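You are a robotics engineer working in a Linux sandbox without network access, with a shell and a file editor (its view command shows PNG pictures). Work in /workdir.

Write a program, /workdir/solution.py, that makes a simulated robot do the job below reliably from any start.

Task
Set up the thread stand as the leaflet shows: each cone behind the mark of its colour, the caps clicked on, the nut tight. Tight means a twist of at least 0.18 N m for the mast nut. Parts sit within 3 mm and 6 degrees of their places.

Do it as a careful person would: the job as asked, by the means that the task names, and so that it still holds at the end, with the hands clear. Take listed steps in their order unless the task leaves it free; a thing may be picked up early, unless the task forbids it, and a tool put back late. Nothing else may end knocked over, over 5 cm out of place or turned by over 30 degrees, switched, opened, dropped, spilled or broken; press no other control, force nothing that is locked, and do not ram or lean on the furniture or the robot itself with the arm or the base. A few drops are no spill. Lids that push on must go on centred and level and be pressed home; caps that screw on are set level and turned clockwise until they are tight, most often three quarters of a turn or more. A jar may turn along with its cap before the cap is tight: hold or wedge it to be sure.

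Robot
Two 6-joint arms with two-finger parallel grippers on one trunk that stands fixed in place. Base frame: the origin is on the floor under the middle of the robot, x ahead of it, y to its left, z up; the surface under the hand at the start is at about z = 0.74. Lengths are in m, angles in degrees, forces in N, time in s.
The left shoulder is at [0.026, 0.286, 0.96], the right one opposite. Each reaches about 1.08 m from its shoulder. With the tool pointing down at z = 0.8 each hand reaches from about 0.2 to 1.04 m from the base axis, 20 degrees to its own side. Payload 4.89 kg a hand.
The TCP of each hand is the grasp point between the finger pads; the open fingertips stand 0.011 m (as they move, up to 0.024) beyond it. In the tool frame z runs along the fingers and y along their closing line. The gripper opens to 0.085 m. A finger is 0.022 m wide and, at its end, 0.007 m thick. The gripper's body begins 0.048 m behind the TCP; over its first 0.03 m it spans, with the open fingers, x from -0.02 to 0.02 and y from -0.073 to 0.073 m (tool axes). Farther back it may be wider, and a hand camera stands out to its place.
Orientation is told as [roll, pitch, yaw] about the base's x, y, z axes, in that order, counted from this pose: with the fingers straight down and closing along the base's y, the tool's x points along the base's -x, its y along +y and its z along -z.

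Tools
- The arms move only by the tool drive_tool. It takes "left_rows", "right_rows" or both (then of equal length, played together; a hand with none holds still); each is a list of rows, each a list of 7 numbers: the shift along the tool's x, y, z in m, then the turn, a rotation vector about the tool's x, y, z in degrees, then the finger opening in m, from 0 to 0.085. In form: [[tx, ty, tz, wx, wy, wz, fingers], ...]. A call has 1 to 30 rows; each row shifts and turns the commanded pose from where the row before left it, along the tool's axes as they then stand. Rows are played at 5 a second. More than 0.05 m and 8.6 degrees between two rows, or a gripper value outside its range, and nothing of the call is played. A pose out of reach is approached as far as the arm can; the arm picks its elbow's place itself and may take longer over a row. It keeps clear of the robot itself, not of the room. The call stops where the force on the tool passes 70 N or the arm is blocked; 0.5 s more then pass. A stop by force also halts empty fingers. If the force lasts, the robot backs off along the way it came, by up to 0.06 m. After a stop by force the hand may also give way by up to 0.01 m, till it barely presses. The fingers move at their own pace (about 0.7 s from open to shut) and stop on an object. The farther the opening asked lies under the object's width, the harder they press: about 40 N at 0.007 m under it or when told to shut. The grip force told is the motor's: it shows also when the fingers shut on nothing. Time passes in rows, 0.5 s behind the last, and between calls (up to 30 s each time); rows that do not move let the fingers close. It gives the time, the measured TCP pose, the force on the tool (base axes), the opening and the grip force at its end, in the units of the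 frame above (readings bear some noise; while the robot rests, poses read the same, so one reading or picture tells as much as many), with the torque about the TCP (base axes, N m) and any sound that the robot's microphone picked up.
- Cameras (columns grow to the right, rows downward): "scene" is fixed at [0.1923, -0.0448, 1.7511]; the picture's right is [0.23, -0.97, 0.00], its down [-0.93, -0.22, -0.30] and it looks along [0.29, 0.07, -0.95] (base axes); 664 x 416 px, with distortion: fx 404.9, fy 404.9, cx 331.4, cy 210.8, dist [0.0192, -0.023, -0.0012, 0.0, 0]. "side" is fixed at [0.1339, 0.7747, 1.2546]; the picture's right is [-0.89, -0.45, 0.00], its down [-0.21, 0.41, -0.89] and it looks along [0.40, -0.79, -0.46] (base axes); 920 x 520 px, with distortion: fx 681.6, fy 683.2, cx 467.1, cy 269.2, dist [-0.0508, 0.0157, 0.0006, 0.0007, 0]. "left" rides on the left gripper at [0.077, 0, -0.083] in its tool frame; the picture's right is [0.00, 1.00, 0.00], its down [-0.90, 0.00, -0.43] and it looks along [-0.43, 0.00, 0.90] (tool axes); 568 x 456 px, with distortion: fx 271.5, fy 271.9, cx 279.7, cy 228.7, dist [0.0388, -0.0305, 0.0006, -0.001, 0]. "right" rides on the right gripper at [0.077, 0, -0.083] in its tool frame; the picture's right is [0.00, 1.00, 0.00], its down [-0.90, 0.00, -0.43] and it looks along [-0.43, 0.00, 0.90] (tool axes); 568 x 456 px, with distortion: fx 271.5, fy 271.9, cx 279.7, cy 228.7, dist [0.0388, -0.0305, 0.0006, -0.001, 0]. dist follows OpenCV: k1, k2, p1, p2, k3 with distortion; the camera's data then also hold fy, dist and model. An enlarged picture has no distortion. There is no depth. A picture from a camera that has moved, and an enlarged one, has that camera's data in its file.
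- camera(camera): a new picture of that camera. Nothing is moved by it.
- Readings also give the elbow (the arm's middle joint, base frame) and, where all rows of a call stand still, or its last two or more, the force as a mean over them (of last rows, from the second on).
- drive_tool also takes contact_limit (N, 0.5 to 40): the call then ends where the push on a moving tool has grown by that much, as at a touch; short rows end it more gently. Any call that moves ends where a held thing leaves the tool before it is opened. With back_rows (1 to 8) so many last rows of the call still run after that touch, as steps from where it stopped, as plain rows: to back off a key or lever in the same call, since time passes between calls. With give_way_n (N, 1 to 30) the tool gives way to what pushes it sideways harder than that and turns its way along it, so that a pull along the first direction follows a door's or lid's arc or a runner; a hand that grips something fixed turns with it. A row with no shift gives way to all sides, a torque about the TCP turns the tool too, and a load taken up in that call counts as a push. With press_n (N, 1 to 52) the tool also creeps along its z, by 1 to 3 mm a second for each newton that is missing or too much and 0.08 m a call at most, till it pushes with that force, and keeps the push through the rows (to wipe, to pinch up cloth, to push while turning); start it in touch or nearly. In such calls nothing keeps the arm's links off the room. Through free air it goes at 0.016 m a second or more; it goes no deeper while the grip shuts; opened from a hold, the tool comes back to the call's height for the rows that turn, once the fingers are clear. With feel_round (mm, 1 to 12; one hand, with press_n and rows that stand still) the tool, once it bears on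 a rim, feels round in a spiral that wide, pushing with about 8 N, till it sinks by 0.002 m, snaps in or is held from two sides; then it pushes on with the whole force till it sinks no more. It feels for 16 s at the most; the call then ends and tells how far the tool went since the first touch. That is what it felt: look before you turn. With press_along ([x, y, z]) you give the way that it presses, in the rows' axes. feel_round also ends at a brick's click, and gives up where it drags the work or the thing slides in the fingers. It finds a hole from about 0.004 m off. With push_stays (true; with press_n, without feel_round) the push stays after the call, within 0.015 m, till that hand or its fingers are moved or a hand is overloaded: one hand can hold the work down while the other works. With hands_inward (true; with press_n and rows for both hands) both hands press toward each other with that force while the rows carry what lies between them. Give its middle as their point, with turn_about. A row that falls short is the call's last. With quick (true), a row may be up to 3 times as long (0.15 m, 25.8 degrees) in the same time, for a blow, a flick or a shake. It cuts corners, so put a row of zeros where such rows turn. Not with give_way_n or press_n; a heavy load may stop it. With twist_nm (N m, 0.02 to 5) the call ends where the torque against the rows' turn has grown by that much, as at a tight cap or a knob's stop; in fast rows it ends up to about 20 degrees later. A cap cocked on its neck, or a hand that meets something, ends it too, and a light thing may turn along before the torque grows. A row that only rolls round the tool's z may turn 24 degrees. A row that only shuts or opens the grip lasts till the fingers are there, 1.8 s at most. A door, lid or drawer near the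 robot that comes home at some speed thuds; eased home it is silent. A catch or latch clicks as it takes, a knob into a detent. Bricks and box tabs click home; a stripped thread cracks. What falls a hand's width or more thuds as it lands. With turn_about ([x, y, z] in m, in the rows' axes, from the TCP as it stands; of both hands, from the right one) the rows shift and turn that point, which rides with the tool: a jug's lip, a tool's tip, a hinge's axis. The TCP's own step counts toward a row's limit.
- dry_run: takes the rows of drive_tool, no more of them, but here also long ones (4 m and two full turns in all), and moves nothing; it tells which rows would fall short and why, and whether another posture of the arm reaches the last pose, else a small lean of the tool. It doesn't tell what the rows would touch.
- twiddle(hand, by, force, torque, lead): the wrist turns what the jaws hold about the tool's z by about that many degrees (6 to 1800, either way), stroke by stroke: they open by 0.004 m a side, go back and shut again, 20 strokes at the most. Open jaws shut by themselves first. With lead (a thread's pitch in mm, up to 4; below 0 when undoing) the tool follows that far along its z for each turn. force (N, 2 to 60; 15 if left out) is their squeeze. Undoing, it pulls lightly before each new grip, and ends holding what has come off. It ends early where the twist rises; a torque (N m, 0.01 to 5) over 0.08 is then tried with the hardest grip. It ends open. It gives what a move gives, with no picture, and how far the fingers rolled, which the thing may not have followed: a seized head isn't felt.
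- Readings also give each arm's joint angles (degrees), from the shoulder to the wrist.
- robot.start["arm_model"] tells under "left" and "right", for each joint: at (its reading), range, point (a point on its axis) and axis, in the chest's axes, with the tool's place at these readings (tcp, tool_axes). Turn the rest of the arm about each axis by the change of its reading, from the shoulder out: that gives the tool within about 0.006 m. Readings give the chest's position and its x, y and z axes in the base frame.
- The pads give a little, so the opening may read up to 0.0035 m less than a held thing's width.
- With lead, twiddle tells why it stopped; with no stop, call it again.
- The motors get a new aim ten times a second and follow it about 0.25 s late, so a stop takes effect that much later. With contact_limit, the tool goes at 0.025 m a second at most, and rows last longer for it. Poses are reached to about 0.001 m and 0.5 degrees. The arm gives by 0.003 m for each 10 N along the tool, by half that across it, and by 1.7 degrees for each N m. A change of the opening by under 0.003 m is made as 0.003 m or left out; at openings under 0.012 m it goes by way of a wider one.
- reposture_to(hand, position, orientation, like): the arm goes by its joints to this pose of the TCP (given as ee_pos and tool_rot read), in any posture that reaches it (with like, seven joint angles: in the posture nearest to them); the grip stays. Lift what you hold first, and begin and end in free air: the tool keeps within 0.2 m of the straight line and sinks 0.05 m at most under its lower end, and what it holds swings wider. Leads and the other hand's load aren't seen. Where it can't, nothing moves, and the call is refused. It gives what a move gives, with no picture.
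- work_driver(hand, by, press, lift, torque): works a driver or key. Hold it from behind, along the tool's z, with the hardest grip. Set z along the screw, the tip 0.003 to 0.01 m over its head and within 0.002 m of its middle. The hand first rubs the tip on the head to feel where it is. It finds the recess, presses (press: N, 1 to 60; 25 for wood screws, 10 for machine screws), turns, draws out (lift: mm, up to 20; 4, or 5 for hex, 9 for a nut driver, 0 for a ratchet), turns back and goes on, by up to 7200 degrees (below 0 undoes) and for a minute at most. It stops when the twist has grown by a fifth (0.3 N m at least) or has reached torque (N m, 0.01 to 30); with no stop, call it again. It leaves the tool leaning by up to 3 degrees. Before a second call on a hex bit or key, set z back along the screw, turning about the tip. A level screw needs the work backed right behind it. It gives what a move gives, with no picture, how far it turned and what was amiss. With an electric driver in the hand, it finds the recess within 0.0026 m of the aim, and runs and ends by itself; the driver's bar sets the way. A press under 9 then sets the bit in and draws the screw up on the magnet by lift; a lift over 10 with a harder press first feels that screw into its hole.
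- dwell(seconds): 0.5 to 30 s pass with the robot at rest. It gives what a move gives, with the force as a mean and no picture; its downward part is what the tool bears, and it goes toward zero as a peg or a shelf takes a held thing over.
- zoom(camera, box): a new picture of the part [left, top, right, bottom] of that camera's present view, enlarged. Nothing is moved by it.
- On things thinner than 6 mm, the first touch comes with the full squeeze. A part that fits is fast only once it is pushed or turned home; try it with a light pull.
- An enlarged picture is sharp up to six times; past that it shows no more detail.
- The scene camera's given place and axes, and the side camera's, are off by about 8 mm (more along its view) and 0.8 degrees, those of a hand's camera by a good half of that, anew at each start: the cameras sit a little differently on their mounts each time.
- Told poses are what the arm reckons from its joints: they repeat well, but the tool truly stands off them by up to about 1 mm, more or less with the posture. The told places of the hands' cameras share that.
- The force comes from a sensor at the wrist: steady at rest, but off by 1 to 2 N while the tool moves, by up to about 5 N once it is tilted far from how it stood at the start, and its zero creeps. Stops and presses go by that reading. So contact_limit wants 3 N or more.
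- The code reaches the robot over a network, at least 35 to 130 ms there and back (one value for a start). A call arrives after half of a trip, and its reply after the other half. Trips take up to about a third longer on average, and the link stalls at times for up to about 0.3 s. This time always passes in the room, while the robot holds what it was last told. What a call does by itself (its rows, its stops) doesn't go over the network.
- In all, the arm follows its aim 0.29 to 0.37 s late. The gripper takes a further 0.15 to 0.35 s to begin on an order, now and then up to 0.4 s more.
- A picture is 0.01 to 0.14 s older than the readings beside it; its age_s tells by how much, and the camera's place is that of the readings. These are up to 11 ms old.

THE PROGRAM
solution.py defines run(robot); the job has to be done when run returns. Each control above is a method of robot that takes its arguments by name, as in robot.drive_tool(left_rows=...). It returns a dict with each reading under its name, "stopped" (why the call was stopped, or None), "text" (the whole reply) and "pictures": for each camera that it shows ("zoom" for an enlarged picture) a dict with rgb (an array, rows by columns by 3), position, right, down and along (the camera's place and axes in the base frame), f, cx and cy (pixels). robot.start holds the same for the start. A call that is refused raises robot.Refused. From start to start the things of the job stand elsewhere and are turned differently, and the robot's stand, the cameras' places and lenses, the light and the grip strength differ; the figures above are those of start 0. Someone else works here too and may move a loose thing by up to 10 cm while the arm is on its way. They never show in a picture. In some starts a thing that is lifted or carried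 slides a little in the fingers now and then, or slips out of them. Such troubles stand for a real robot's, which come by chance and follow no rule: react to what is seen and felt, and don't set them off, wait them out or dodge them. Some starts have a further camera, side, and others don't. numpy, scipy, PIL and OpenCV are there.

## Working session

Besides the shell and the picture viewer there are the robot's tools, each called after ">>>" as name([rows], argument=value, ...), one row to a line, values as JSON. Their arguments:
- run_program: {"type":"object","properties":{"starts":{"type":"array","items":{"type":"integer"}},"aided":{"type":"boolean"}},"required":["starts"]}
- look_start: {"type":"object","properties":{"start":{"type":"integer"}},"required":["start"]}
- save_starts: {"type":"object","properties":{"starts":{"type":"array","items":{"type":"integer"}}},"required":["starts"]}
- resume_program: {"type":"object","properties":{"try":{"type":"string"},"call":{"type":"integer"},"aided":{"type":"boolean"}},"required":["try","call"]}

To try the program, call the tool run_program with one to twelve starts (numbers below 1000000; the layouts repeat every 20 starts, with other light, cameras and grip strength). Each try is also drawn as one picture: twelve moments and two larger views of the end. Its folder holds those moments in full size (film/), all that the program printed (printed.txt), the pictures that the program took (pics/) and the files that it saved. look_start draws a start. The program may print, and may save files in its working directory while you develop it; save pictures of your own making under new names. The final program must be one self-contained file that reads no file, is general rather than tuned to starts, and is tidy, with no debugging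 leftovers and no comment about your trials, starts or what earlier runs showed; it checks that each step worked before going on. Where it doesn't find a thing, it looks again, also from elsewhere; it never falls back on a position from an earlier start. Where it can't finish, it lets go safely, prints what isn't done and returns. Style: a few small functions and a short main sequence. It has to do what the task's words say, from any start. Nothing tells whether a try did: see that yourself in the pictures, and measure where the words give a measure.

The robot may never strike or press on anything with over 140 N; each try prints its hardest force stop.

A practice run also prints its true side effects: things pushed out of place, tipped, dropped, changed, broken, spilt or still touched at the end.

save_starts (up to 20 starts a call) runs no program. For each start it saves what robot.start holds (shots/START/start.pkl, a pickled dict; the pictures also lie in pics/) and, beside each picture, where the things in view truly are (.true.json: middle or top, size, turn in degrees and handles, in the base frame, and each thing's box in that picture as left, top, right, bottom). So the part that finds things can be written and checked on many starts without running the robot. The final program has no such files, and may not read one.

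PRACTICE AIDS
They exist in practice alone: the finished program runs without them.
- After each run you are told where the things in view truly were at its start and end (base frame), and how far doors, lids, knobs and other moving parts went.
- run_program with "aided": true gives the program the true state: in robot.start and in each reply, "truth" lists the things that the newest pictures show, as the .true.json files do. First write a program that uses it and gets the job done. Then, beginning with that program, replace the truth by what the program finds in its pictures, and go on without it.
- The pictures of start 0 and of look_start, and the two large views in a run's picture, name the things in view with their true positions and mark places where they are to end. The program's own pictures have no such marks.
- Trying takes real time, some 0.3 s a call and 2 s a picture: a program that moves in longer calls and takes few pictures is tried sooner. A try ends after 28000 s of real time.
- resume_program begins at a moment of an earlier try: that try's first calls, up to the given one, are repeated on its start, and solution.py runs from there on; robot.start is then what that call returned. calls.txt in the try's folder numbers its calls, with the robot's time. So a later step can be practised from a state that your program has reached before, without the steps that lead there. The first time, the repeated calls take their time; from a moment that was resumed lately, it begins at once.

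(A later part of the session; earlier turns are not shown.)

```bash
cd /workdir && cat dev/c_vision.py
```

```text
# ---------------------------------------------------------------- pictures

class View:
    """A picture of the camera that sits at `mount` on the tool; `blockers` are (solids, pose) pairs in its way."""

    def __init__(self, picture, tool, mount, mount_error=np.eye(4), blockers=()):
        self.rgb = picture["rgb"]
        self.size = np.array(self.rgb.shape[1::-1])
        self.focal = np.array([picture["f"], picture.get("fy", picture["f"])])
        self.centre = np.array([picture["cx"], picture["cy"]]) - 0.5
        self.dist = np.array(picture.get("dist", np.zeros(5)), float)
        self.told = frame(carry(tool, mount))
        self.told[:3, :3] = Rotation.from_matrix(np.array([picture[k] for k in ("right", "down", "along")]).T).as_matrix()
        self.pose = self.told @ mount_error
        self.tool, self.blockers = tool, list(blockers)

    @property
    def eye(self):
        return self.pose[:3, 3]

    def pixels(self, in_camera):
        depth = np.maximum(in_camera[..., 2], 0.005)
        x, y = in_camera[..., 0] / depth, in_camera[..., 1] / depth
        r = np.minimum(x * x + y * y, 2.2)
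        k1, k2, p1, p2, _ = self.dist
        scale = 1 + k1 * r + k2 * r * r + 2 * p1 * y + 2 * p2 * x
        return np.stack([x * scale + p2 * r, y * scale + p1 * r], -1) * self.focal + self.centre

    def project(self, points):
        return self.pixels(carry(inv(self.pose), points))

    def hit(self, pixels, z):
        """Where the pixels' rays meet the level plane at z."""
        flat = (np.reshape(pixels, (-1, 1, 2)) - self.centre) / self.focal
        flat = cv2.undistortPoints(flat, np.eye(3), self.dist)[:, 0]
        rays = np.c_[flat, np.ones(len(flat))] @ self.pose[:3, :3].T
        return self.eye + rays * (z - self.eye[2]) / np.minimum(rays[:, 2:], -1e-3)

    def inside(self, pixels, margin=0):
        return ((pixels >= margin) & (pixels <= self.size - 1 - margin)).all(-1)

    def silhouette(self, solids, pose):
        mask = np.zeros(self.rgb.shape[:2], np.uint8)
        for solid in solids:
            points = carry(inv(self.pose) @ pose, solid.corners())
            if points[:, 2].min() > 0.02:
                cv2.fillConvexPoly(mask, cv2.convexHull(np.int32(self.pixels(points) * 8)), 1, shift=3)
        return mask

    def patch(self, kind, pose):
        """Where the part would show its colour."""
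        return self.silhouette(kind.solids, pose) & ~self.silhouette(kind.blank, pose)

    @cached_property
    def clear(self):
        """The pixels that no blocker covers."""
        covered = sum(self.silhouette(*blocker) for blocker in self.blockers)
        return cv2.dilate(covered, np.ones((9, 9), np.uint8)) == 0

    @cached_property
    def tones(self):
        """Log brightness, red over green and green over blue, each against the bare table near by."""
        log = np.log(cv2.GaussianBlur(np.float32(self.rgb), (0, 0), 0.8) + 8)
        tones = np.dstack([log.mean(2), log[..., 0] - log[..., 1], log[..., 1] - log[..., 2]])
        small = tones[::4, ::4]
        spots = self.hit(np.stack(np.mgrid[:self.size[1]:4, :self.size[0]:4][::-1], -1), TABLE_GUESS).reshape(small.shape)
        brownish = (small[..., 1:].sum(2) > 0.08) & (small[..., 0] > 4.2)
        likely = brownish & (np.abs(spots[..., 0] - 0.58) < 0.26) & (np.abs(spots[..., 1]) < 0.6)
        table = usual = np.median(small[likely] if likely.sum() > 200 else small.reshape(-1, 3), axis=0)
        for slack in (1.3, 1, 1):
            bare = np.float32((np.abs(small - table) < slack * np.array([0.22, 0.05, 0.05])).all(2))[..., None]
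            blurred = cv2.GaussianBlur(np.dstack([small * bare, bare]), (0, 0), 7)
            table = (blurred[..., :3] + 0.003 * usual) / (blurred[..., 3:] + 0.003)
        return tones - cv2.resize(table, tuple(map(int, self.size)))

    @cached_property
    def colours(self):
        light, red, yellow = np.moveaxis(self.tones, -1, 0)
        warm = red + yellow
        plain = (np.abs(red + 0.1) < 0.2) & (np.abs(yellow + 0.13) < 0.22)
        masks = dict(white=plain & (light > -0.06) & (warm - 0.25 * np.minimum(light, 0.3) < -0.14),
                     dark=plain & ((light < -0.05) & (warm < -0.15) | (light < -0.33) & (warm < -0.02)),
                     red=(red > 0.33) & (yellow < 0.15),
                     orange=(yellow > 0.13) & (red > -0.03) & (red < 0.5) & (warm > 0.22),
                     wood=(yellow > 0.06) & (np.abs(red) < 0.2),
                     table=(np.abs(light) < 0.25) & (np.abs(red) < 0.07) & (np.abs(yellow) < 0.06),
                     yellow=(yellow > 0.25) & (red > -0.25) & (red < 0.1),
                     green=(red < -0.27) & (yellow > 0.03),
                     teal=(red < -0.35) & (yellow < 0.03) & (yellow > -0.32),
                     blue=(red < -0.25) & (yellow < -0.33))
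        masks.update(grey=masks["white"] | masks["dark"], mark=np.any([masks[colour] for colour in THREAD_COLOURS], axis=0))
        return {name: mask & self.clear for name, mask in masks.items()}

    def sample(self, mask, points):
        """The mask's value at the points, and whether they are in sight."""
        pixels = np.round(self.project(points)).astype(int)
        u, v = np.moveaxis(np.clip(pixels, 0, self.size - 1), -1, 0)
        seen = self.inside(pixels) & self.clear[v, u]
        return mask[v, u] & seen, seen

    def blobs(self, colour, least=8, within=True):
        """The pixels of each patch of that colour."""
        count, labels, stats, _ = cv2.connectedComponentsWithStats(np.uint8(self.colours[colour] & within))
        return [np.argwhere(labels[y:y + h, x:x + w] == i)[:, ::-1] + (x, y)
                for i, (x, y, w, h, area) in enumerate(stats) if i and area >= least]


# ---------------------------------------------------------------- finding things by colour

def agreement(views, probes, poses):
    """For each pose, how well its probes (colour, points, weight) land on their colours."""
    score = 0
    for colour, points, weight in probes:
        spots = points @ poses[:, :3, :3].transpose(0, 2, 1) + poses[:, None, :3, 3]
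        hits, seen = np.sum([view.sample(view.colours[colour], spots) for view in views], axis=(0, 3))
        score = score + weight * hits / np.maximum(seen, 0.8 * len(points))
    return score


def slide(views, probes, pose, span, swing=0):
    """(score, pose): the best pose within `span` and `swing` degrees of the given one, on its level."""
    for shrink in (1, 1 / 3, 1 / 9):
        steps = np.linspace(-1, 1, 7) * shrink
        spins = [turned(pose, UP * angle) for angle in (steps * swing if swing else [0])]
        poses = np.repeat(spins, 49, axis=0)
        offsets = np.tile(list(itertools.product(steps, steps)), (len(spins), 1))
        poses[:, :2, 3] += offsets * span
        scores = agreement(views, probes, poses)
        best = np.argmax(scores - 1e-3 * np.linalg.norm(offsets, axis=1))
        pose = poses[best]
    return scores[best], pose


def best_of(views, probes, poses, span, swing):
    """(score, pose): the likeliest of the poses, refined."""
    seeds = np.argsort(-agreement(views, probes, np.array(poses)))[:4]
    return max((slide(views, probes, poses[i], span, swing) for i in seeds), key=lambda found: found[0])


def outline_probes(view, kind, pose, height):
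    """Probes within and just round the outline that the part would show; None if it would be out of sight."""
    body = view.patch(kind, pose)
    thin, thick = (cv2.getStructuringElement(cv2.MORPH_ELLIPSE, (n, n)) for n in (3, 9))
    probes = []
    for mask, weight in ((cv2.erode(body, thin), 1), (cv2.dilate(body, thick) - cv2.dilate(body, thin), -1)):
        pixels = cv2.findNonZero(mask)
        if pixels is None:
            return None
        pixels = pixels[np.random.default_rng(0).integers(len(pixels), size=120)]
        probes.append((kind.colour, carry(inv(pose), view.hit(pixels, height)), weight))
    return probes


def long_axis(points):
    """Heading along which the points spread most."""
    along = np.linalg.eigh(np.cov(points[:, :2].T))[1][:, 1]
    return np.degrees(np.arctan2(along[1], along[0]))


def spot(view, kind, floor, least=0.76):
    """(score, pose) of each part of that kind that stands upright on the level `floor` in a wide picture."""
    found, height = [], floor + middle(kind)[2]
    for blob in view.blobs(kind.colour):
        spots = view.hit(blob, height)
        pose = frame([*spots.mean(0)[:2], floor], UP * (long_axis(spots) if kind.period else 0))
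        if not in_work_area(pose) or not 0.35 < len(blob) / max(view.silhouette(kind.solids, pose).sum(), 1) < 2.2:
            continue
        for span in (0.02, 0.008, 0.003):
            probes = outline_probes(view, kind, pose, height)
            score, pose = slide([view], probes, pose, span, span * 400 if kind.period else 0) if probes else (0, pose)
        if score > least and view.sample(view.clear, carry(pose, corners(kind.solids)))[1].mean() > 0.9:
            found.append((score, pose))
    return found


def attitudes(kind, along):
    """For each tilt at which a dropped part may come to rest, its turns about its middle; `along` is a likely heading."""
    for lean in (0, kind.lying - 20, kind.lying, kind.lying + 18, 180) if kind.lying else (0, 16):
        swings = range(0, 360, 15 if kind.period or lean % 180 else 360)
        yield [frame(turn=UP * (along + swing)) @ frame(turn=(0, lean, 0)) @ frame(-middle(kind), UP * spin)
               for swing in swings for spin in ((0, 90) if kind.period else (0,))]


def overlay(view, kind, pose, blob, within):
    """(overlap, pose): the pose moved on its level until the part's patch lies on the blob."""
    height = hub(kind, pose)[2, 3]
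    spot, miss = view.hit(blob.mean(0), height)[0], hub(kind, pose)[:3, 3]
    for _ in range(3):
        pose = shifted(pose, spot - miss)
        patch = view.patch(kind, pose) & within
        moments = cv2.moments(patch, True)
        miss = view.hit(np.array([moments["m10"], moments["m01"]]) / moments["m00"], height)[0] if moments["m00"] else spot
    common = patch[blob[:, 1], blob[:, 0]].sum()
    return common / (len(blob) + moments["m00"] - common), pose


def spot_tumbled(view, kind, floor, known):
    """For each patch of the part's colour that the known things don't explain, the likeliest (overlap, pose) pairs."""
    covered = sum(view.silhouette(*thing) for thing in known)
    within = view.clear & (cv2.dilate(covered, np.ones((3, 3), np.uint8)) == 0)
    for blob in view.blobs(kind.colour, 30, within):
        spots = view.hit(blob, floor + 0.01)
        place = frame([*spots.mean(0)[:2], floor])
        if in_work_area(place) and 0.2 < len(blob) / max(view.silhouette(kind.solids, place).sum(), 1) < 6:
            groups = [sorted((overlay(view, kind, stood(kind, pose, floor), blob, within) for pose in poses), key=lambda found: -found[0])
                      for poses in attitudes(kind, long_axis(spots))]
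            likely = [group[0] for group in groups] + [found for group in groups for found in [
                found for found in group if np.linalg.norm(turn_of(inv(group[0][1]) @ found[1])) > 60][:3 if kind.period else 1]]
            yield sorted(likely, key=lambda found: -found[0])


def in_work_area(pose):
    return 0.2 < pose[0, 3] < 1.0 and abs(pose[1, 3]) < 0.68


def slab_points(xs, ys):
    return MM * np.array([(x, y, SLAB_TOP) for x in xs for y in ys])


def stand_probes(colours=("mark",) * 4):
    prints = [(colour, slab_points(x + np.arange(-16, 17, 8), MARK_Y + np.array([-4, 0, 4])), 0.15) for colour, x in zip(colours, PIN_X)]
    gaps = slab_points([x + d for x in PIN_X for d in (-25, 25)] + [0], MARK_Y + np.array([-4, 4]))
    bare = slab_points([-154, -87, -20, 20, 87, 154], [-18, 36])
    return prints + [("white", gaps, 0.25), ("white", bare, 0.15)]


def spot_stand(view, floor, *hunches):
    """(score, pose) of the empty stand, from any two of its marks; its white slab tells which way it faces."""
    blobs = [blob for colour in THREAD_COLOURS for blob in view.blobs(colour, 20)]
    spots = [view.hit(blob, floor + SLAB_TOP * MM) for blob in blobs]
    marks = [points.mean(0) for points in spots if 0.005 < np.linalg.norm(points.std(0)) < 0.018]
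    poses = list(hunches)
    for (a, b), (xa, xb) in itertools.product(itertools.permutations(marks, 2), itertools.combinations(PIN_X, 2)):
        if abs(np.linalg.norm(b - a) - (xb - xa) * MM) < 0.014:
            pose = frame([*(a + b)[:2] / 2, floor], UP * np.degrees(np.arctan2(*(b - a)[1::-1])))
            poses.append(pose @ frame([-(xa + xb) / 2 * MM, -MARK_Y * MM, 0]))
    return best_of([view], stand_probes(), poses, 0.009, 2) if poses else (0, None)


def spot_moved_stand(view, stand, colours):
    """(score, pose) of the stand within 12 cm of where it stood."""
    shifts = np.array([frame([x, y, 0]) for x in np.arange(-0.12, 0.121, 0.012) for y in np.arange(-0.12, 0.121, 0.008)])
    poses = stand @ shifts[:, None] @ np.array([frame(turn=UP * yaw) for yaw in range(-36, 37, 4)])
    return best_of([view], stand_probes(colours), poses.reshape(-1, 4, 4), 0.009, 2)


def mark_colours(views, stand):
    """The colour of the mark before each pin."""
    votes = [[sum(view.sample(view.colours[colour], carry(stand, slab_points(x + np.arange(-14, 15, 4), [MARK_Y])))[0].sum()
                  for view in views) for colour in THREAD_COLOURS] for x in PIN_X]
    order = max(itertools.permutations(range(4)), key=lambda order: sum(votes[i][c] for i, c in enumerate(order)))
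    return [THREAD_COLOURS[c] for c in order]


def spot_leaflet(views, floor):
    """(score, pose) of the big white sheet that leans behind the parts."""
    def on_leaflet(ys, zs):
        return carry(LEAFLET_LEAN, [(0, y, z) for y in ys for z in zs])

    half, across, up = LEAFLET.half[1], np.linspace(-0.2, 0.2, 15), np.linspace(0.01, 0.2, 7)
    within = np.vstack([on_leaflet(across, [0.006, 0.012, 0.1, 0.19]), on_leaflet([0.008 - half, half - 0.008], up)])
    beside = np.vstack([np.c_[np.full(15, -0.012), across, np.zeros(15)], on_leaflet([-0.012 - half, half + 0.012], up)])
    probes = [("white", within, 1), ("white", beside, -1)]
    poses = [frame([x, y, floor], UP * yaw) for x in np.arange(0.5, 1.0, 0.02)
             for y in np.arange(-0.4, 0.41, 0.04) for yaw in range(-40, 41, 8)]
    return best_of(views, probes, poses, 0.03, 6)


# ---------------------------------------------------------------- measuring things by their edges

def visible_edges(view, kind, pose, others):
    """The part's edge points and tangents (in its own frame) that the view should show."""
    edges = np.vstack([shape.edges(carry(inv(pose), view.eye)) for shape in kind.solids + kind.lines])
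    edges = edges[view.inside(view.project(carry(pose, edges[:, :3])), 4)]
    for solids, place in [(kind.solids, pose), *view.blockers, *others] if kind.solids else []:
        edges = edges[~hidden(carry(pose, edges[:, :3]), view.eye, solids, place)]
    return edges


def edge_pixels(view, edges, pose):
    """Where the edge points fall in the picture, their normals there, and how many pixels a millimetre spans."""
    points = carry(pose, edges[:, :3])
    pixels = view.project(points)
    normals = unit(view.project(points + 1e-4 * edges[:, 3:] @ pose[:3, :3].T) - pixels)[:, ::-1] * (-1, 1)
    return pixels, normals, MM * view.focal[0] / np.linalg.norm(points.mean(0) - view.eye)


def contrast(view, pixels, normals, blur):
    """How sharply the picture changes along the normals, at the given blur."""
    image = cv2.GaussianBlur(np.sqrt(np.float32(view.rgb) + 4), (0, 0), blur)
    ahead, behind = (cv2.remap(image, np.float32(pixels + side * blur / 2 * normals), None, cv2.INTER_LINEAR,
                               borderMode=cv2.BORDER_REPLICATE) for side in (1, -1))
    return np.linalg.norm(ahead - behind, axis=2)


def match_edges(view, edges, pose, reach):
    """Pairs the edge points with the picture's edges within `reach` mm: points, pixels, normals and the reach in pixels."""
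    pixels, normals, scale = edge_pixels(view, edges, pose)
    reach = max(2.0, reach * scale)
    steps = np.linspace(-1.1, 1.1, 23) * reach
    slope = contrast(view, pixels + normals * steps[:, None, None], normals, np.clip(reach / 8, 0.9, 3))
    before, here, after = slope[:-2], slope[1:-1], slope[2:]
    merit = np.sqrt(here) * np.exp(-(steps[1:-1, None] / reach) ** 2) * (here >= before) * (here > after) * (here > 0.09)
    best = merit.argmax(0), np.arange(len(pixels))
    bend = np.minimum(before[best] - 2 * here[best] + after[best], -1e-6)
    offsets = steps[1 + best[0]] + 0.1 * reach * (before[best] - after[best]) / (2 * bend)
    found = merit[best] > 0
    return edges[found, :3], (pixels + normals * offsets[:, None])[found], normals[found], reach


def weights(view, kind, pose, pixels, normals):
    """Edges within the part's outline or in glare count little: they may not show."""
    u, v = np.clip(np.int32(pixels + normals * np.array([-5, 5])[:, None, None]), 0, view.size - 1).T
    inner = view.silhouette(kind.solids, pose)[v, u].all(1)
    return np.where(inner | (view.rgb[v, u] > 240).all((1, 2)), 0.2, 1)


def fit(view, kind, guess, spread, others=(), pivot=0):
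    """The part's pose by its edges, and the share of them that match.

    `spread` is the doubt in the guess along and about the part's axes (mm, degrees), at the height `pivot` on it."""
    def pose_at(change):
        return guess @ frame(UP * pivot + change[:3] * spread[:3] * MM, change[3:] * spread[3:]) @ frame(-UP * pivot)

    def slopes(measure):
        return np.stack([(measure(change + step) - measure(change)) / 0.01 for step in np.eye(6) * 0.01], -1)

    change, draw = np.zeros(6), np.random.default_rng(0)
    for width, blur in ((1.2, 0.7), (0.4, 0.4)):
        edges = visible_edges(view, kind, pose_at(change), others)
        if len(edges) < 16:
            return guess, 0
        pixels, normals, scale = edge_pixels(view, edges, pose_at(change))
        trials = np.vstack([np.zeros(6), draw.normal(0, width, (900, 6))])
        moves = np.moveaxis(slopes(lambda at: view.project(carry(pose_at(at), edges[:, :3]))) @ trials.T, -1, 0)
        merit = np.sqrt(contrast(view, pixels + moves, normals, max(blur * scale, 1))).mean(1)
        change = change + trials[np.argmax(merit * (1 - 0.004 * ((change + trials) ** 2).sum(1)))]
    edges = visible_edges(view, kind, pose_at(change), others)
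    for reach in (1.6, 1.2, 0.8, 0.5, 0.4):
        points, pixels, normals, limit = match_edges(view, edges, pose_at(change), reach) if len(edges) else [[]] * 4
        if len(points) < 12:
            return guess, 0

        def misses(at):
            return ((view.project(carry(pose_at(at), points)) - pixels) * normals).sum(1) / limit

        slope = slopes(misses)
        for _ in range(4):
            miss = misses(change)
            weighted = slope.T * (600 / len(miss) / (1 + (3 * miss) ** 2) ** 2)
            change = change - np.linalg.solve(weighted @ slope + np.eye(6), weighted @ miss + change)
    pose = pose_at(change)
    matched = weights(view, kind, pose, pixels, normals)[np.abs(misses(change)) < 0.7]
    return pose, matched.sum() / weights(view, kind, pose, *edge_pixels(view, edges, pose)[:2]).sum()


def solve_mount(views, stands, pads):
    """The hand camera's mount error and the stand's pose that explain where each view alone put the stand and the pads."""
    on_stand = np.vstack([slab_points(PIN_X, [MARK_Y]), MM * np.array([(x, PIN_Y, z) for x in PIN_X for z in (SLAB_TOP, 90)])])
    on_pads = corners([Box(22, 90, -20, 5)])[:8 if pads else 0]
    seen = [view.project(np.vstack([carry(stand, on_stand), carry(pad, on_pads)]))
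            for view, stand, pad in zip(views, stands, pads or stands)]
    start = frame([*stands[0][:2, 3], TABLE_GUESS], UP * heading(stands[0]))
    doubt = np.array([5, 5, 5, 0.6, 0.6, 0.6, 30, 30, 0.25, 10])

    def unpack(x):
        return frame(x[:3] * MM, x[3:6]), start @ frame(x[6:9] * MM, UP * x[9])

    def misses(x):
        error, stand = unpack(x)
        points = [carry(inv(view.told @ error), np.vstack([carry(stand, on_stand), carry(view.tool, on_pads)])) for view in views]
        return np.concatenate([(view.pixels(here) - pixels)[view.inside(pixels)].ravel() for view, here, pixels in zip(views, points, seen)])

    x = least_squares(lambda x: np.r_[misses(x), x / doubt], np.zeros(10), loss="soft_l1", f_scale=0.5).x
    return *unpack(x), np.sqrt(np.mean(misses(x) ** 2))


def calibration(views, stands):
    """Mount error, stand and miss in pixels, from views of the stand with the fingers wide open."""
    stands = [fit(view, STAND, stand, (3, 3, 5, 0.8, 0.8, 1))[0] for view, stand in zip(views, stands)]
    pads = None
    for _ in range(3):
        error, stand, miss = solve_mount(views, stands, pads)
        for view in views:
            view.pose = view.told @ error
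        stands = [fit(view, STAND, stand, (1, 1, 1, 0.3, 0.3, 0.4))[0] for view in views]
        pads = [fit(view, OPEN_PADS, view.tool, (1, 1, 1, 0.2, 0.2, 0.2))[0] for view in views]
    return solve_mount(views, stands, pads)
```

```bash
cd /workdir && cat dev/d_arm.py dev/e_bench.py
```

```text
# ---------------------------------------------------------------- the arms

class Setback(Exception):
    """Something went wrong that may be tried again."""


DOWN = np.diag([-1.0, 1, -1, 1])
WIDE_OPEN, MOST_YAW = 0.085, 118


def tool_pose(position, yaw=0):
    """Fingers straight down."""
    return frame(position, UP * yaw) @ DOWN


def yaw_of(tool):
    return heading(tool @ DOWN)


def rows_between(start, goal, opening):
    """Rows of drive_tool for a straight move; the wrist never turns through the back."""
    turns = np.array([turn_of(start @ DOWN), turn_of(goal @ DOWN)])
    count = int(max(np.linalg.norm(goal[:3, 3] - start[:3, 3]) / 0.045, np.linalg.norm(turns[1] - turns[0]) / 8)) + 1
    poses = [frame((1 - t) * start[:3, 3] + t * goal[:3, 3], (1 - t) * turns[0] + t * turns[1]) @ DOWN
             for t in np.linspace(0, 1, count + 1)]
    steps = [inv(a) @ b for a, b in zip(poses, poses[1:])]
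    return [[*step[:3, 3].tolist(), *turn_of(step).tolist(), float(opening)] for step in steps]


class Arm:
    """One arm with its gripper and its camera."""

    def __init__(self, robot, name, side):
        self.robot, self.name, self.side = robot, name, side
        self.shoulder = np.array([0.06, side * 0.42, 0.96])
        self.read(robot.start)
        self.opening = WIDE_OPEN
        picture = robot.start["pictures"][name]
        self.lens = View(picture, self.pose, carry(inv(self.pose), picture["position"]))
        self.mount, self.mount_error = inv(self.pose) @ self.lens.told, np.eye(4)
        self.kind = self.held = None
        self.sounds = []

    def read(self, reply):
        self.pose = frame(reply[self.name + "_ee_pos"])
        self.pose[:3, :3] = Rotation.from_euler("xyz", reply[self.name + "_tool_rot"], degrees=True).as_matrix() @ DOWN[:3, :3]
        self.gap = min(reply[self.name + "_finger_gap"], WIDE_OPEN)
        self.reply = reply

    def overreach(self, tool):
        """How far the pose lies out of reach, and the level way back toward the shoulder."""
        offset = self.shoulder - tool[:3, 3]
        reach = 0.1 + np.sqrt(max(0.805 ** 2 - (offset[2] - 0.242) ** 2, 0))
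        return np.linalg.norm(offset[:2]) - reach, unit(offset * (1, 1, 0))

    def pulled_in(self, tool):
        beyond, inward = self.overreach(tool)
        return shifted(tool, max(beyond, 0) * inward)

    def play(self, rows, **options):
        """Plays rows and tells why they were stopped, if they were."""
        for first in range(0, len(rows), 30):
            self.read(self.robot.drive_tool(**{self.name + "_rows": rows[first:first + 30]}, **options))
            self.sounds += [line for line in self.reply["text"].splitlines() if line.startswith("heard")]
            if self.reply["stopped"]:
                break
        return self.reply["stopped"]

    def still(self, count):
        return [[0.0] * 6 + [float(self.opening)]] * count

    def rows(self, *goals):
        return [row for a, b in zip((self.pose, *goals), goals) for row in rows_between(a, b, self.opening)]

    def move(self, *goals):
        """Goes through the poses, in free air."""
        for way in (goals, goals[-1:], goals[-1:]):
            stopped = self.play(self.rows(*way) + self.still(2))
            self.check_hold()
            miss = np.linalg.norm(self.pose[:3, 3] - goals[-1][:3, 3])
            if stopped or miss < 0.0025:
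                break
        if stopped or miss > 0.006:
            raise Setback(f"the {self.name} arm was held up ({stopped})")

    def lower(self, depth, touch, **options):
        """Goes straight down and tells whether a push of `touch` newtons ended that early."""
        stopped = self.play(self.rows(raised(self.pose, -depth)), contact_limit=touch, **options)
        self.check_hold()
        return bool(stopped)

    def rise(self, height):
        self.move(self.pulled_in(raised(self.pose, max(height - self.pose[2, 3], 0))))

    def press(self, force, rows=5, **options):
        self.play(self.still(rows), press_n=force, **options)
        self.check_hold()

    def roll(self, angle, lead=0, **options):
        """Turns the hand clockwise, sinking by `lead` a turn."""
        count = int(abs(angle) / 23.5) + 1
        return self.play([[0, 0, lead * angle / 360 / count, 0, 0, float(angle / count), self.opening]] * count, **options)

    def twist(self):
        return self.reply[self.name + "_ft_torque"][2]

    def fingers(self, opening):
        self.opening = float(np.clip(opening, 0, WIDE_OPEN))
        self.play(self.still(1))

    def check_hold(self):
        if self.kind and self.gap < self.opening + 1.5 * MM:
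            name, self.kind, self.held = self.kind.name, None, None
            raise Setback(f"the {name} left the fingers")

    def view(self, picture, load=()):
        return View(picture, self.pose, self.mount[:3, 3], self.mount_error, [(gripper(self.gap), self.pose), *load])

    def load(self):
        return [(self.kind.solids, self.pose @ self.held)] if self.kind else []

    def look(self):
        return self.view(self.robot.camera(camera=self.name)["pictures"][self.name], self.load())

    def zoom(self, points):
        """An enlarged picture round the points."""
        wide = self.lens
        pixels = wide.pixels(carry(inv(self.pose @ self.mount @ self.mount_error), points))
        half = wide.size / 2 * np.clip(((np.ptp(pixels, axis=0) + 30) / wide.size).max(), 0.17, 1)
        centre = np.clip((pixels.min(0) + pixels.max(0)) / 2, half, wide.size - half)
        box = [int(round(edge)) for edge in (*(centre - half), *(centre + half))]
        return self.view(self.robot.zoom(camera=self.name, box=box)["pictures"]["zoom"])


# ---------------------------------------------------------------- what is where

Part = namedtuple("Part", "kind pose score doubt")
LOOSE_KINDS = [*CONES.values(), CUSHION, HOLDER, CAP, RACK, BAR, NUT]
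RACK_SPACE = [Box(110, 56, 0, 24), Box(86, 22, 0, 120)]


class Bench:
    """All that is known of the table: the stand, the leaflet, the loose parts and those fitted so far."""

    def __init__(self):
        self.table, self.stand, self.leaflet, self.colours = TABLE_GUESS, None, None, None
        self.loose, self.fitted, self.places = [], [], []

    def on_stand(self):
        return [(kind.solids, self.stand @ seat) for kind, seat in self.fitted]

    def obstacles(self, but=None):
        things = [(RACK_SPACE if part.kind is RACK else part.kind.solids, part.pose) for part in self.loose if part is not but]
        return things + self.on_stand() + [(STAND.solids + [SLAB], self.stand), ([LEAFLET], self.leaflet @ LEAFLET_LEAN)]

    def top(self):
        """The height that a carried thing has to clear."""
        return max([self.table + PIN_TOP * MM] + [carry(pose, corners(solids))[:, 2].max() for solids, pose in self.on_stand()])

    def room(self, points, but=None):
        """How far the points stay from everything, up to 3 cm."""
        near = [thing for thing in self.obstacles(but) if np.linalg.norm(thing[1][:2, 3] - points[0, :2]) < 0.45]
        return min([0.03] + [distance(solids, pose, points).min() for solids, pose in near])

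    def taken(self, view, kind, pose):
        """Whether a find is really a drawing on the leaflet, a piece of the stand or a piece of a cone."""
        cones = [(part.kind.solids, part.pose) for part in self.loose if part.kind in CONES.values() and kind not in CONES.values()]
        covers = cones + self.on_stand() + [([SLAB], self.stand), ([LEAFLET], self.leaflet @ LEAFLET_LEAN)]
        return any(view.sample(view.silhouette(*cover), pose[:3, 3] + UP * 0.005)[0] for cover in covers)

    def gone(self, view, part):
        """Whether the view shows that the part's colour has left its place."""
        probes = outline_probes(view, part.kind, part.pose, part.pose[2, 3] + middle(part.kind)[2])
        if probes is None or not view.inside(view.project(carry(part.pose, corners(part.kind.solids)))).all():
            return False
        spots = carry(part.pose, probes[0][1])
        bare, seen = view.sample(view.colours["table"], spots)
        return seen.mean() > 0.7 and bare.sum() > 0.6 * seen.sum()

    def sight_stand(self, view, guess):
        """Measures the stand near the guess and tells whether it is there."""
        stand, share = fit(view, STAND, guess, (2, 2, 0.3, 0.02, 0.02, 1), self.on_stand())
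        if share > 0.65:
            self.stand = stand
        return share > 0.65

    def follow_stand(self, view):
        """Finds the stand anew if the view shows it better elsewhere."""
        known = slide([view], stand_probes(self.colours), self.stand, 0.006, 1)[0]
        if known < 0.7:
            score, stand = spot_moved_stand(view, self.stand, self.colours)
            if score > max(known + 0.2, 0.6):
                self.sight_stand(view, stand)

    def observe(self, view):
        """Brings the loose parts and the stand up to date with a wide picture."""
        self.follow_stand(view)
        self.loose = [part._replace(doubt=part.doubt + 0.02) for part in self.loose if not self.gone(view, part)]
        for kind in LOOSE_KINDS:
            for score, pose in spot(view, kind, self.table):
                part = Part(kind, pose, score, apart(pose, view.pose) + 0.3 * view.eye[2])
                rivals = [other for other in self.loose if other.kind is kind and apart(other.pose, pose) < 0.024]
                if not self.taken(view, kind, pose) and all(part.doubt - part.score < other.doubt - other.score for other in rivals):
                    self.loose = [other for other in self.loose if not any(other is rival for rival in rivals)] + [part]

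    def forget(self, part):
        self.loose = [other for other in self.loose if other is not part]

    def free_place(self, arms):
        """A clear place between the parts' first places, as well within the arms' reach as can be."""
        spots = [frame((a + b) / 2) for a, b in itertools.combinations_with_replacement(self.places, 2)]
        rings = np.vstack([circle(0, 0, radius, 0.005)[:, :3] for radius in (0.01, 0.035)])
        return max(spots, key=lambda spot: self.room(carry(spot, rings)) - 0.02 * max(arm.overreach(spot)[0] for arm in arms))


def park(arm):
    aside = tool_pose([0.42, arm.side * 0.48, 1.1])
    if np.abs(arm.pose - aside).max() > 0.02:
        arm.rise(1.05)
        arm.opening = WIDE_OPEN
        arm.move(aside)


def overview(arm):
    """Wide pictures of the arm's side of the table and of its middle."""
    views = []
    for x, y, lean in ((0.42, 0.33, 10), (0.62, 0.32, 0), (0.62, 0, 0), (0.45, 0, 0)):
        arm.move(turned(tool_pose([x, arm.side * y, 1.1]), (0, lean, 0)))
        views.append(arm.look())
    return views


def calibrate(arm, stand):
    """Looks at the stand from five sides to learn how the camera sits on the hand; gives the stand's pose and the views."""
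    views = []
    for yaw, lean in ((0, 0), (-80, 0), (-40, 22), (40, 22), (80, 0)):
        target = carry(stand, [0, 0, SLAB_TOP * MM])
        tool = turned(tool_pose((0, 0, 0), yaw), lean * np.cross(unit((target - arm.shoulder) * (1, 1, 0)), UP))
        sight = carry(tool, [-0.3, 0, 0.95])
        arm.move(arm.pulled_in(shifted(tool, target + sight * 0.29 / sight[2] - carry(tool, arm.mount[:3, 3]))))
        views.append(arm.look())
    arm.mount_error, stand, miss = calibration(views, [spot_stand(view, TABLE_GUESS, stand)[1] for view in views])
    if miss > 0.8:
        raise Setback("the views of the stand disagree")
    return stand, views


def get_bearings(arms, bench):
    """Surveys the table with both hands and calibrates their cameras."""
    overviews, close_views, heights = [], [], []
    for arm in arms:
        park(arm)
    for arm in arms:
        views = overview(arm)
        score, stand = max((spot_stand(view, TABLE_GUESS) for view in views), key=lambda found: found[0])
        if score < 0.5:
            raise Setback("the stand was not found")
        bench.stand, close = calibrate(arm, stand)
        park(arm)
        for view in views:
            view.pose = view.told @ arm.mount_error
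        overviews, close_views, heights = overviews + views, close, heights + [bench.stand[2, 3]]
    bench.table = np.mean(heights)
    bench.colours = mark_colours(close_views, bench.stand)
    bench.leaflet = spot_leaflet(overviews, bench.table)[1]
    for view in overviews:
        bench.observe(view)
    bench.places = [part.pose[:3, 3] for part in bench.loose]


def survey(arms, bench):
    """Looks the table over again with both hands."""
    for arm in arms:
        park(arm)
    for arm in arms:
        for view in overview(arm):
            bench.observe(view)
        park(arm)


def find_stand(arm, bench):
    """Looks down from several sides for a stand that has been moved."""
    for x, y in ((0.07, 0), (0.07, -0.12), (0.07, 0.12), (-0.03, 0), (0.17, 0)):
        arm.rise(1.1)
        arm.move(arm.pulled_in(tool_pose([bench.stand[0, 3] + x, bench.stand[1, 3] + y, 1.1])))
        view = arm.look()
        bench.follow_stand(view)
        if bench.sight_stand(view, bench.stand):
            return
```

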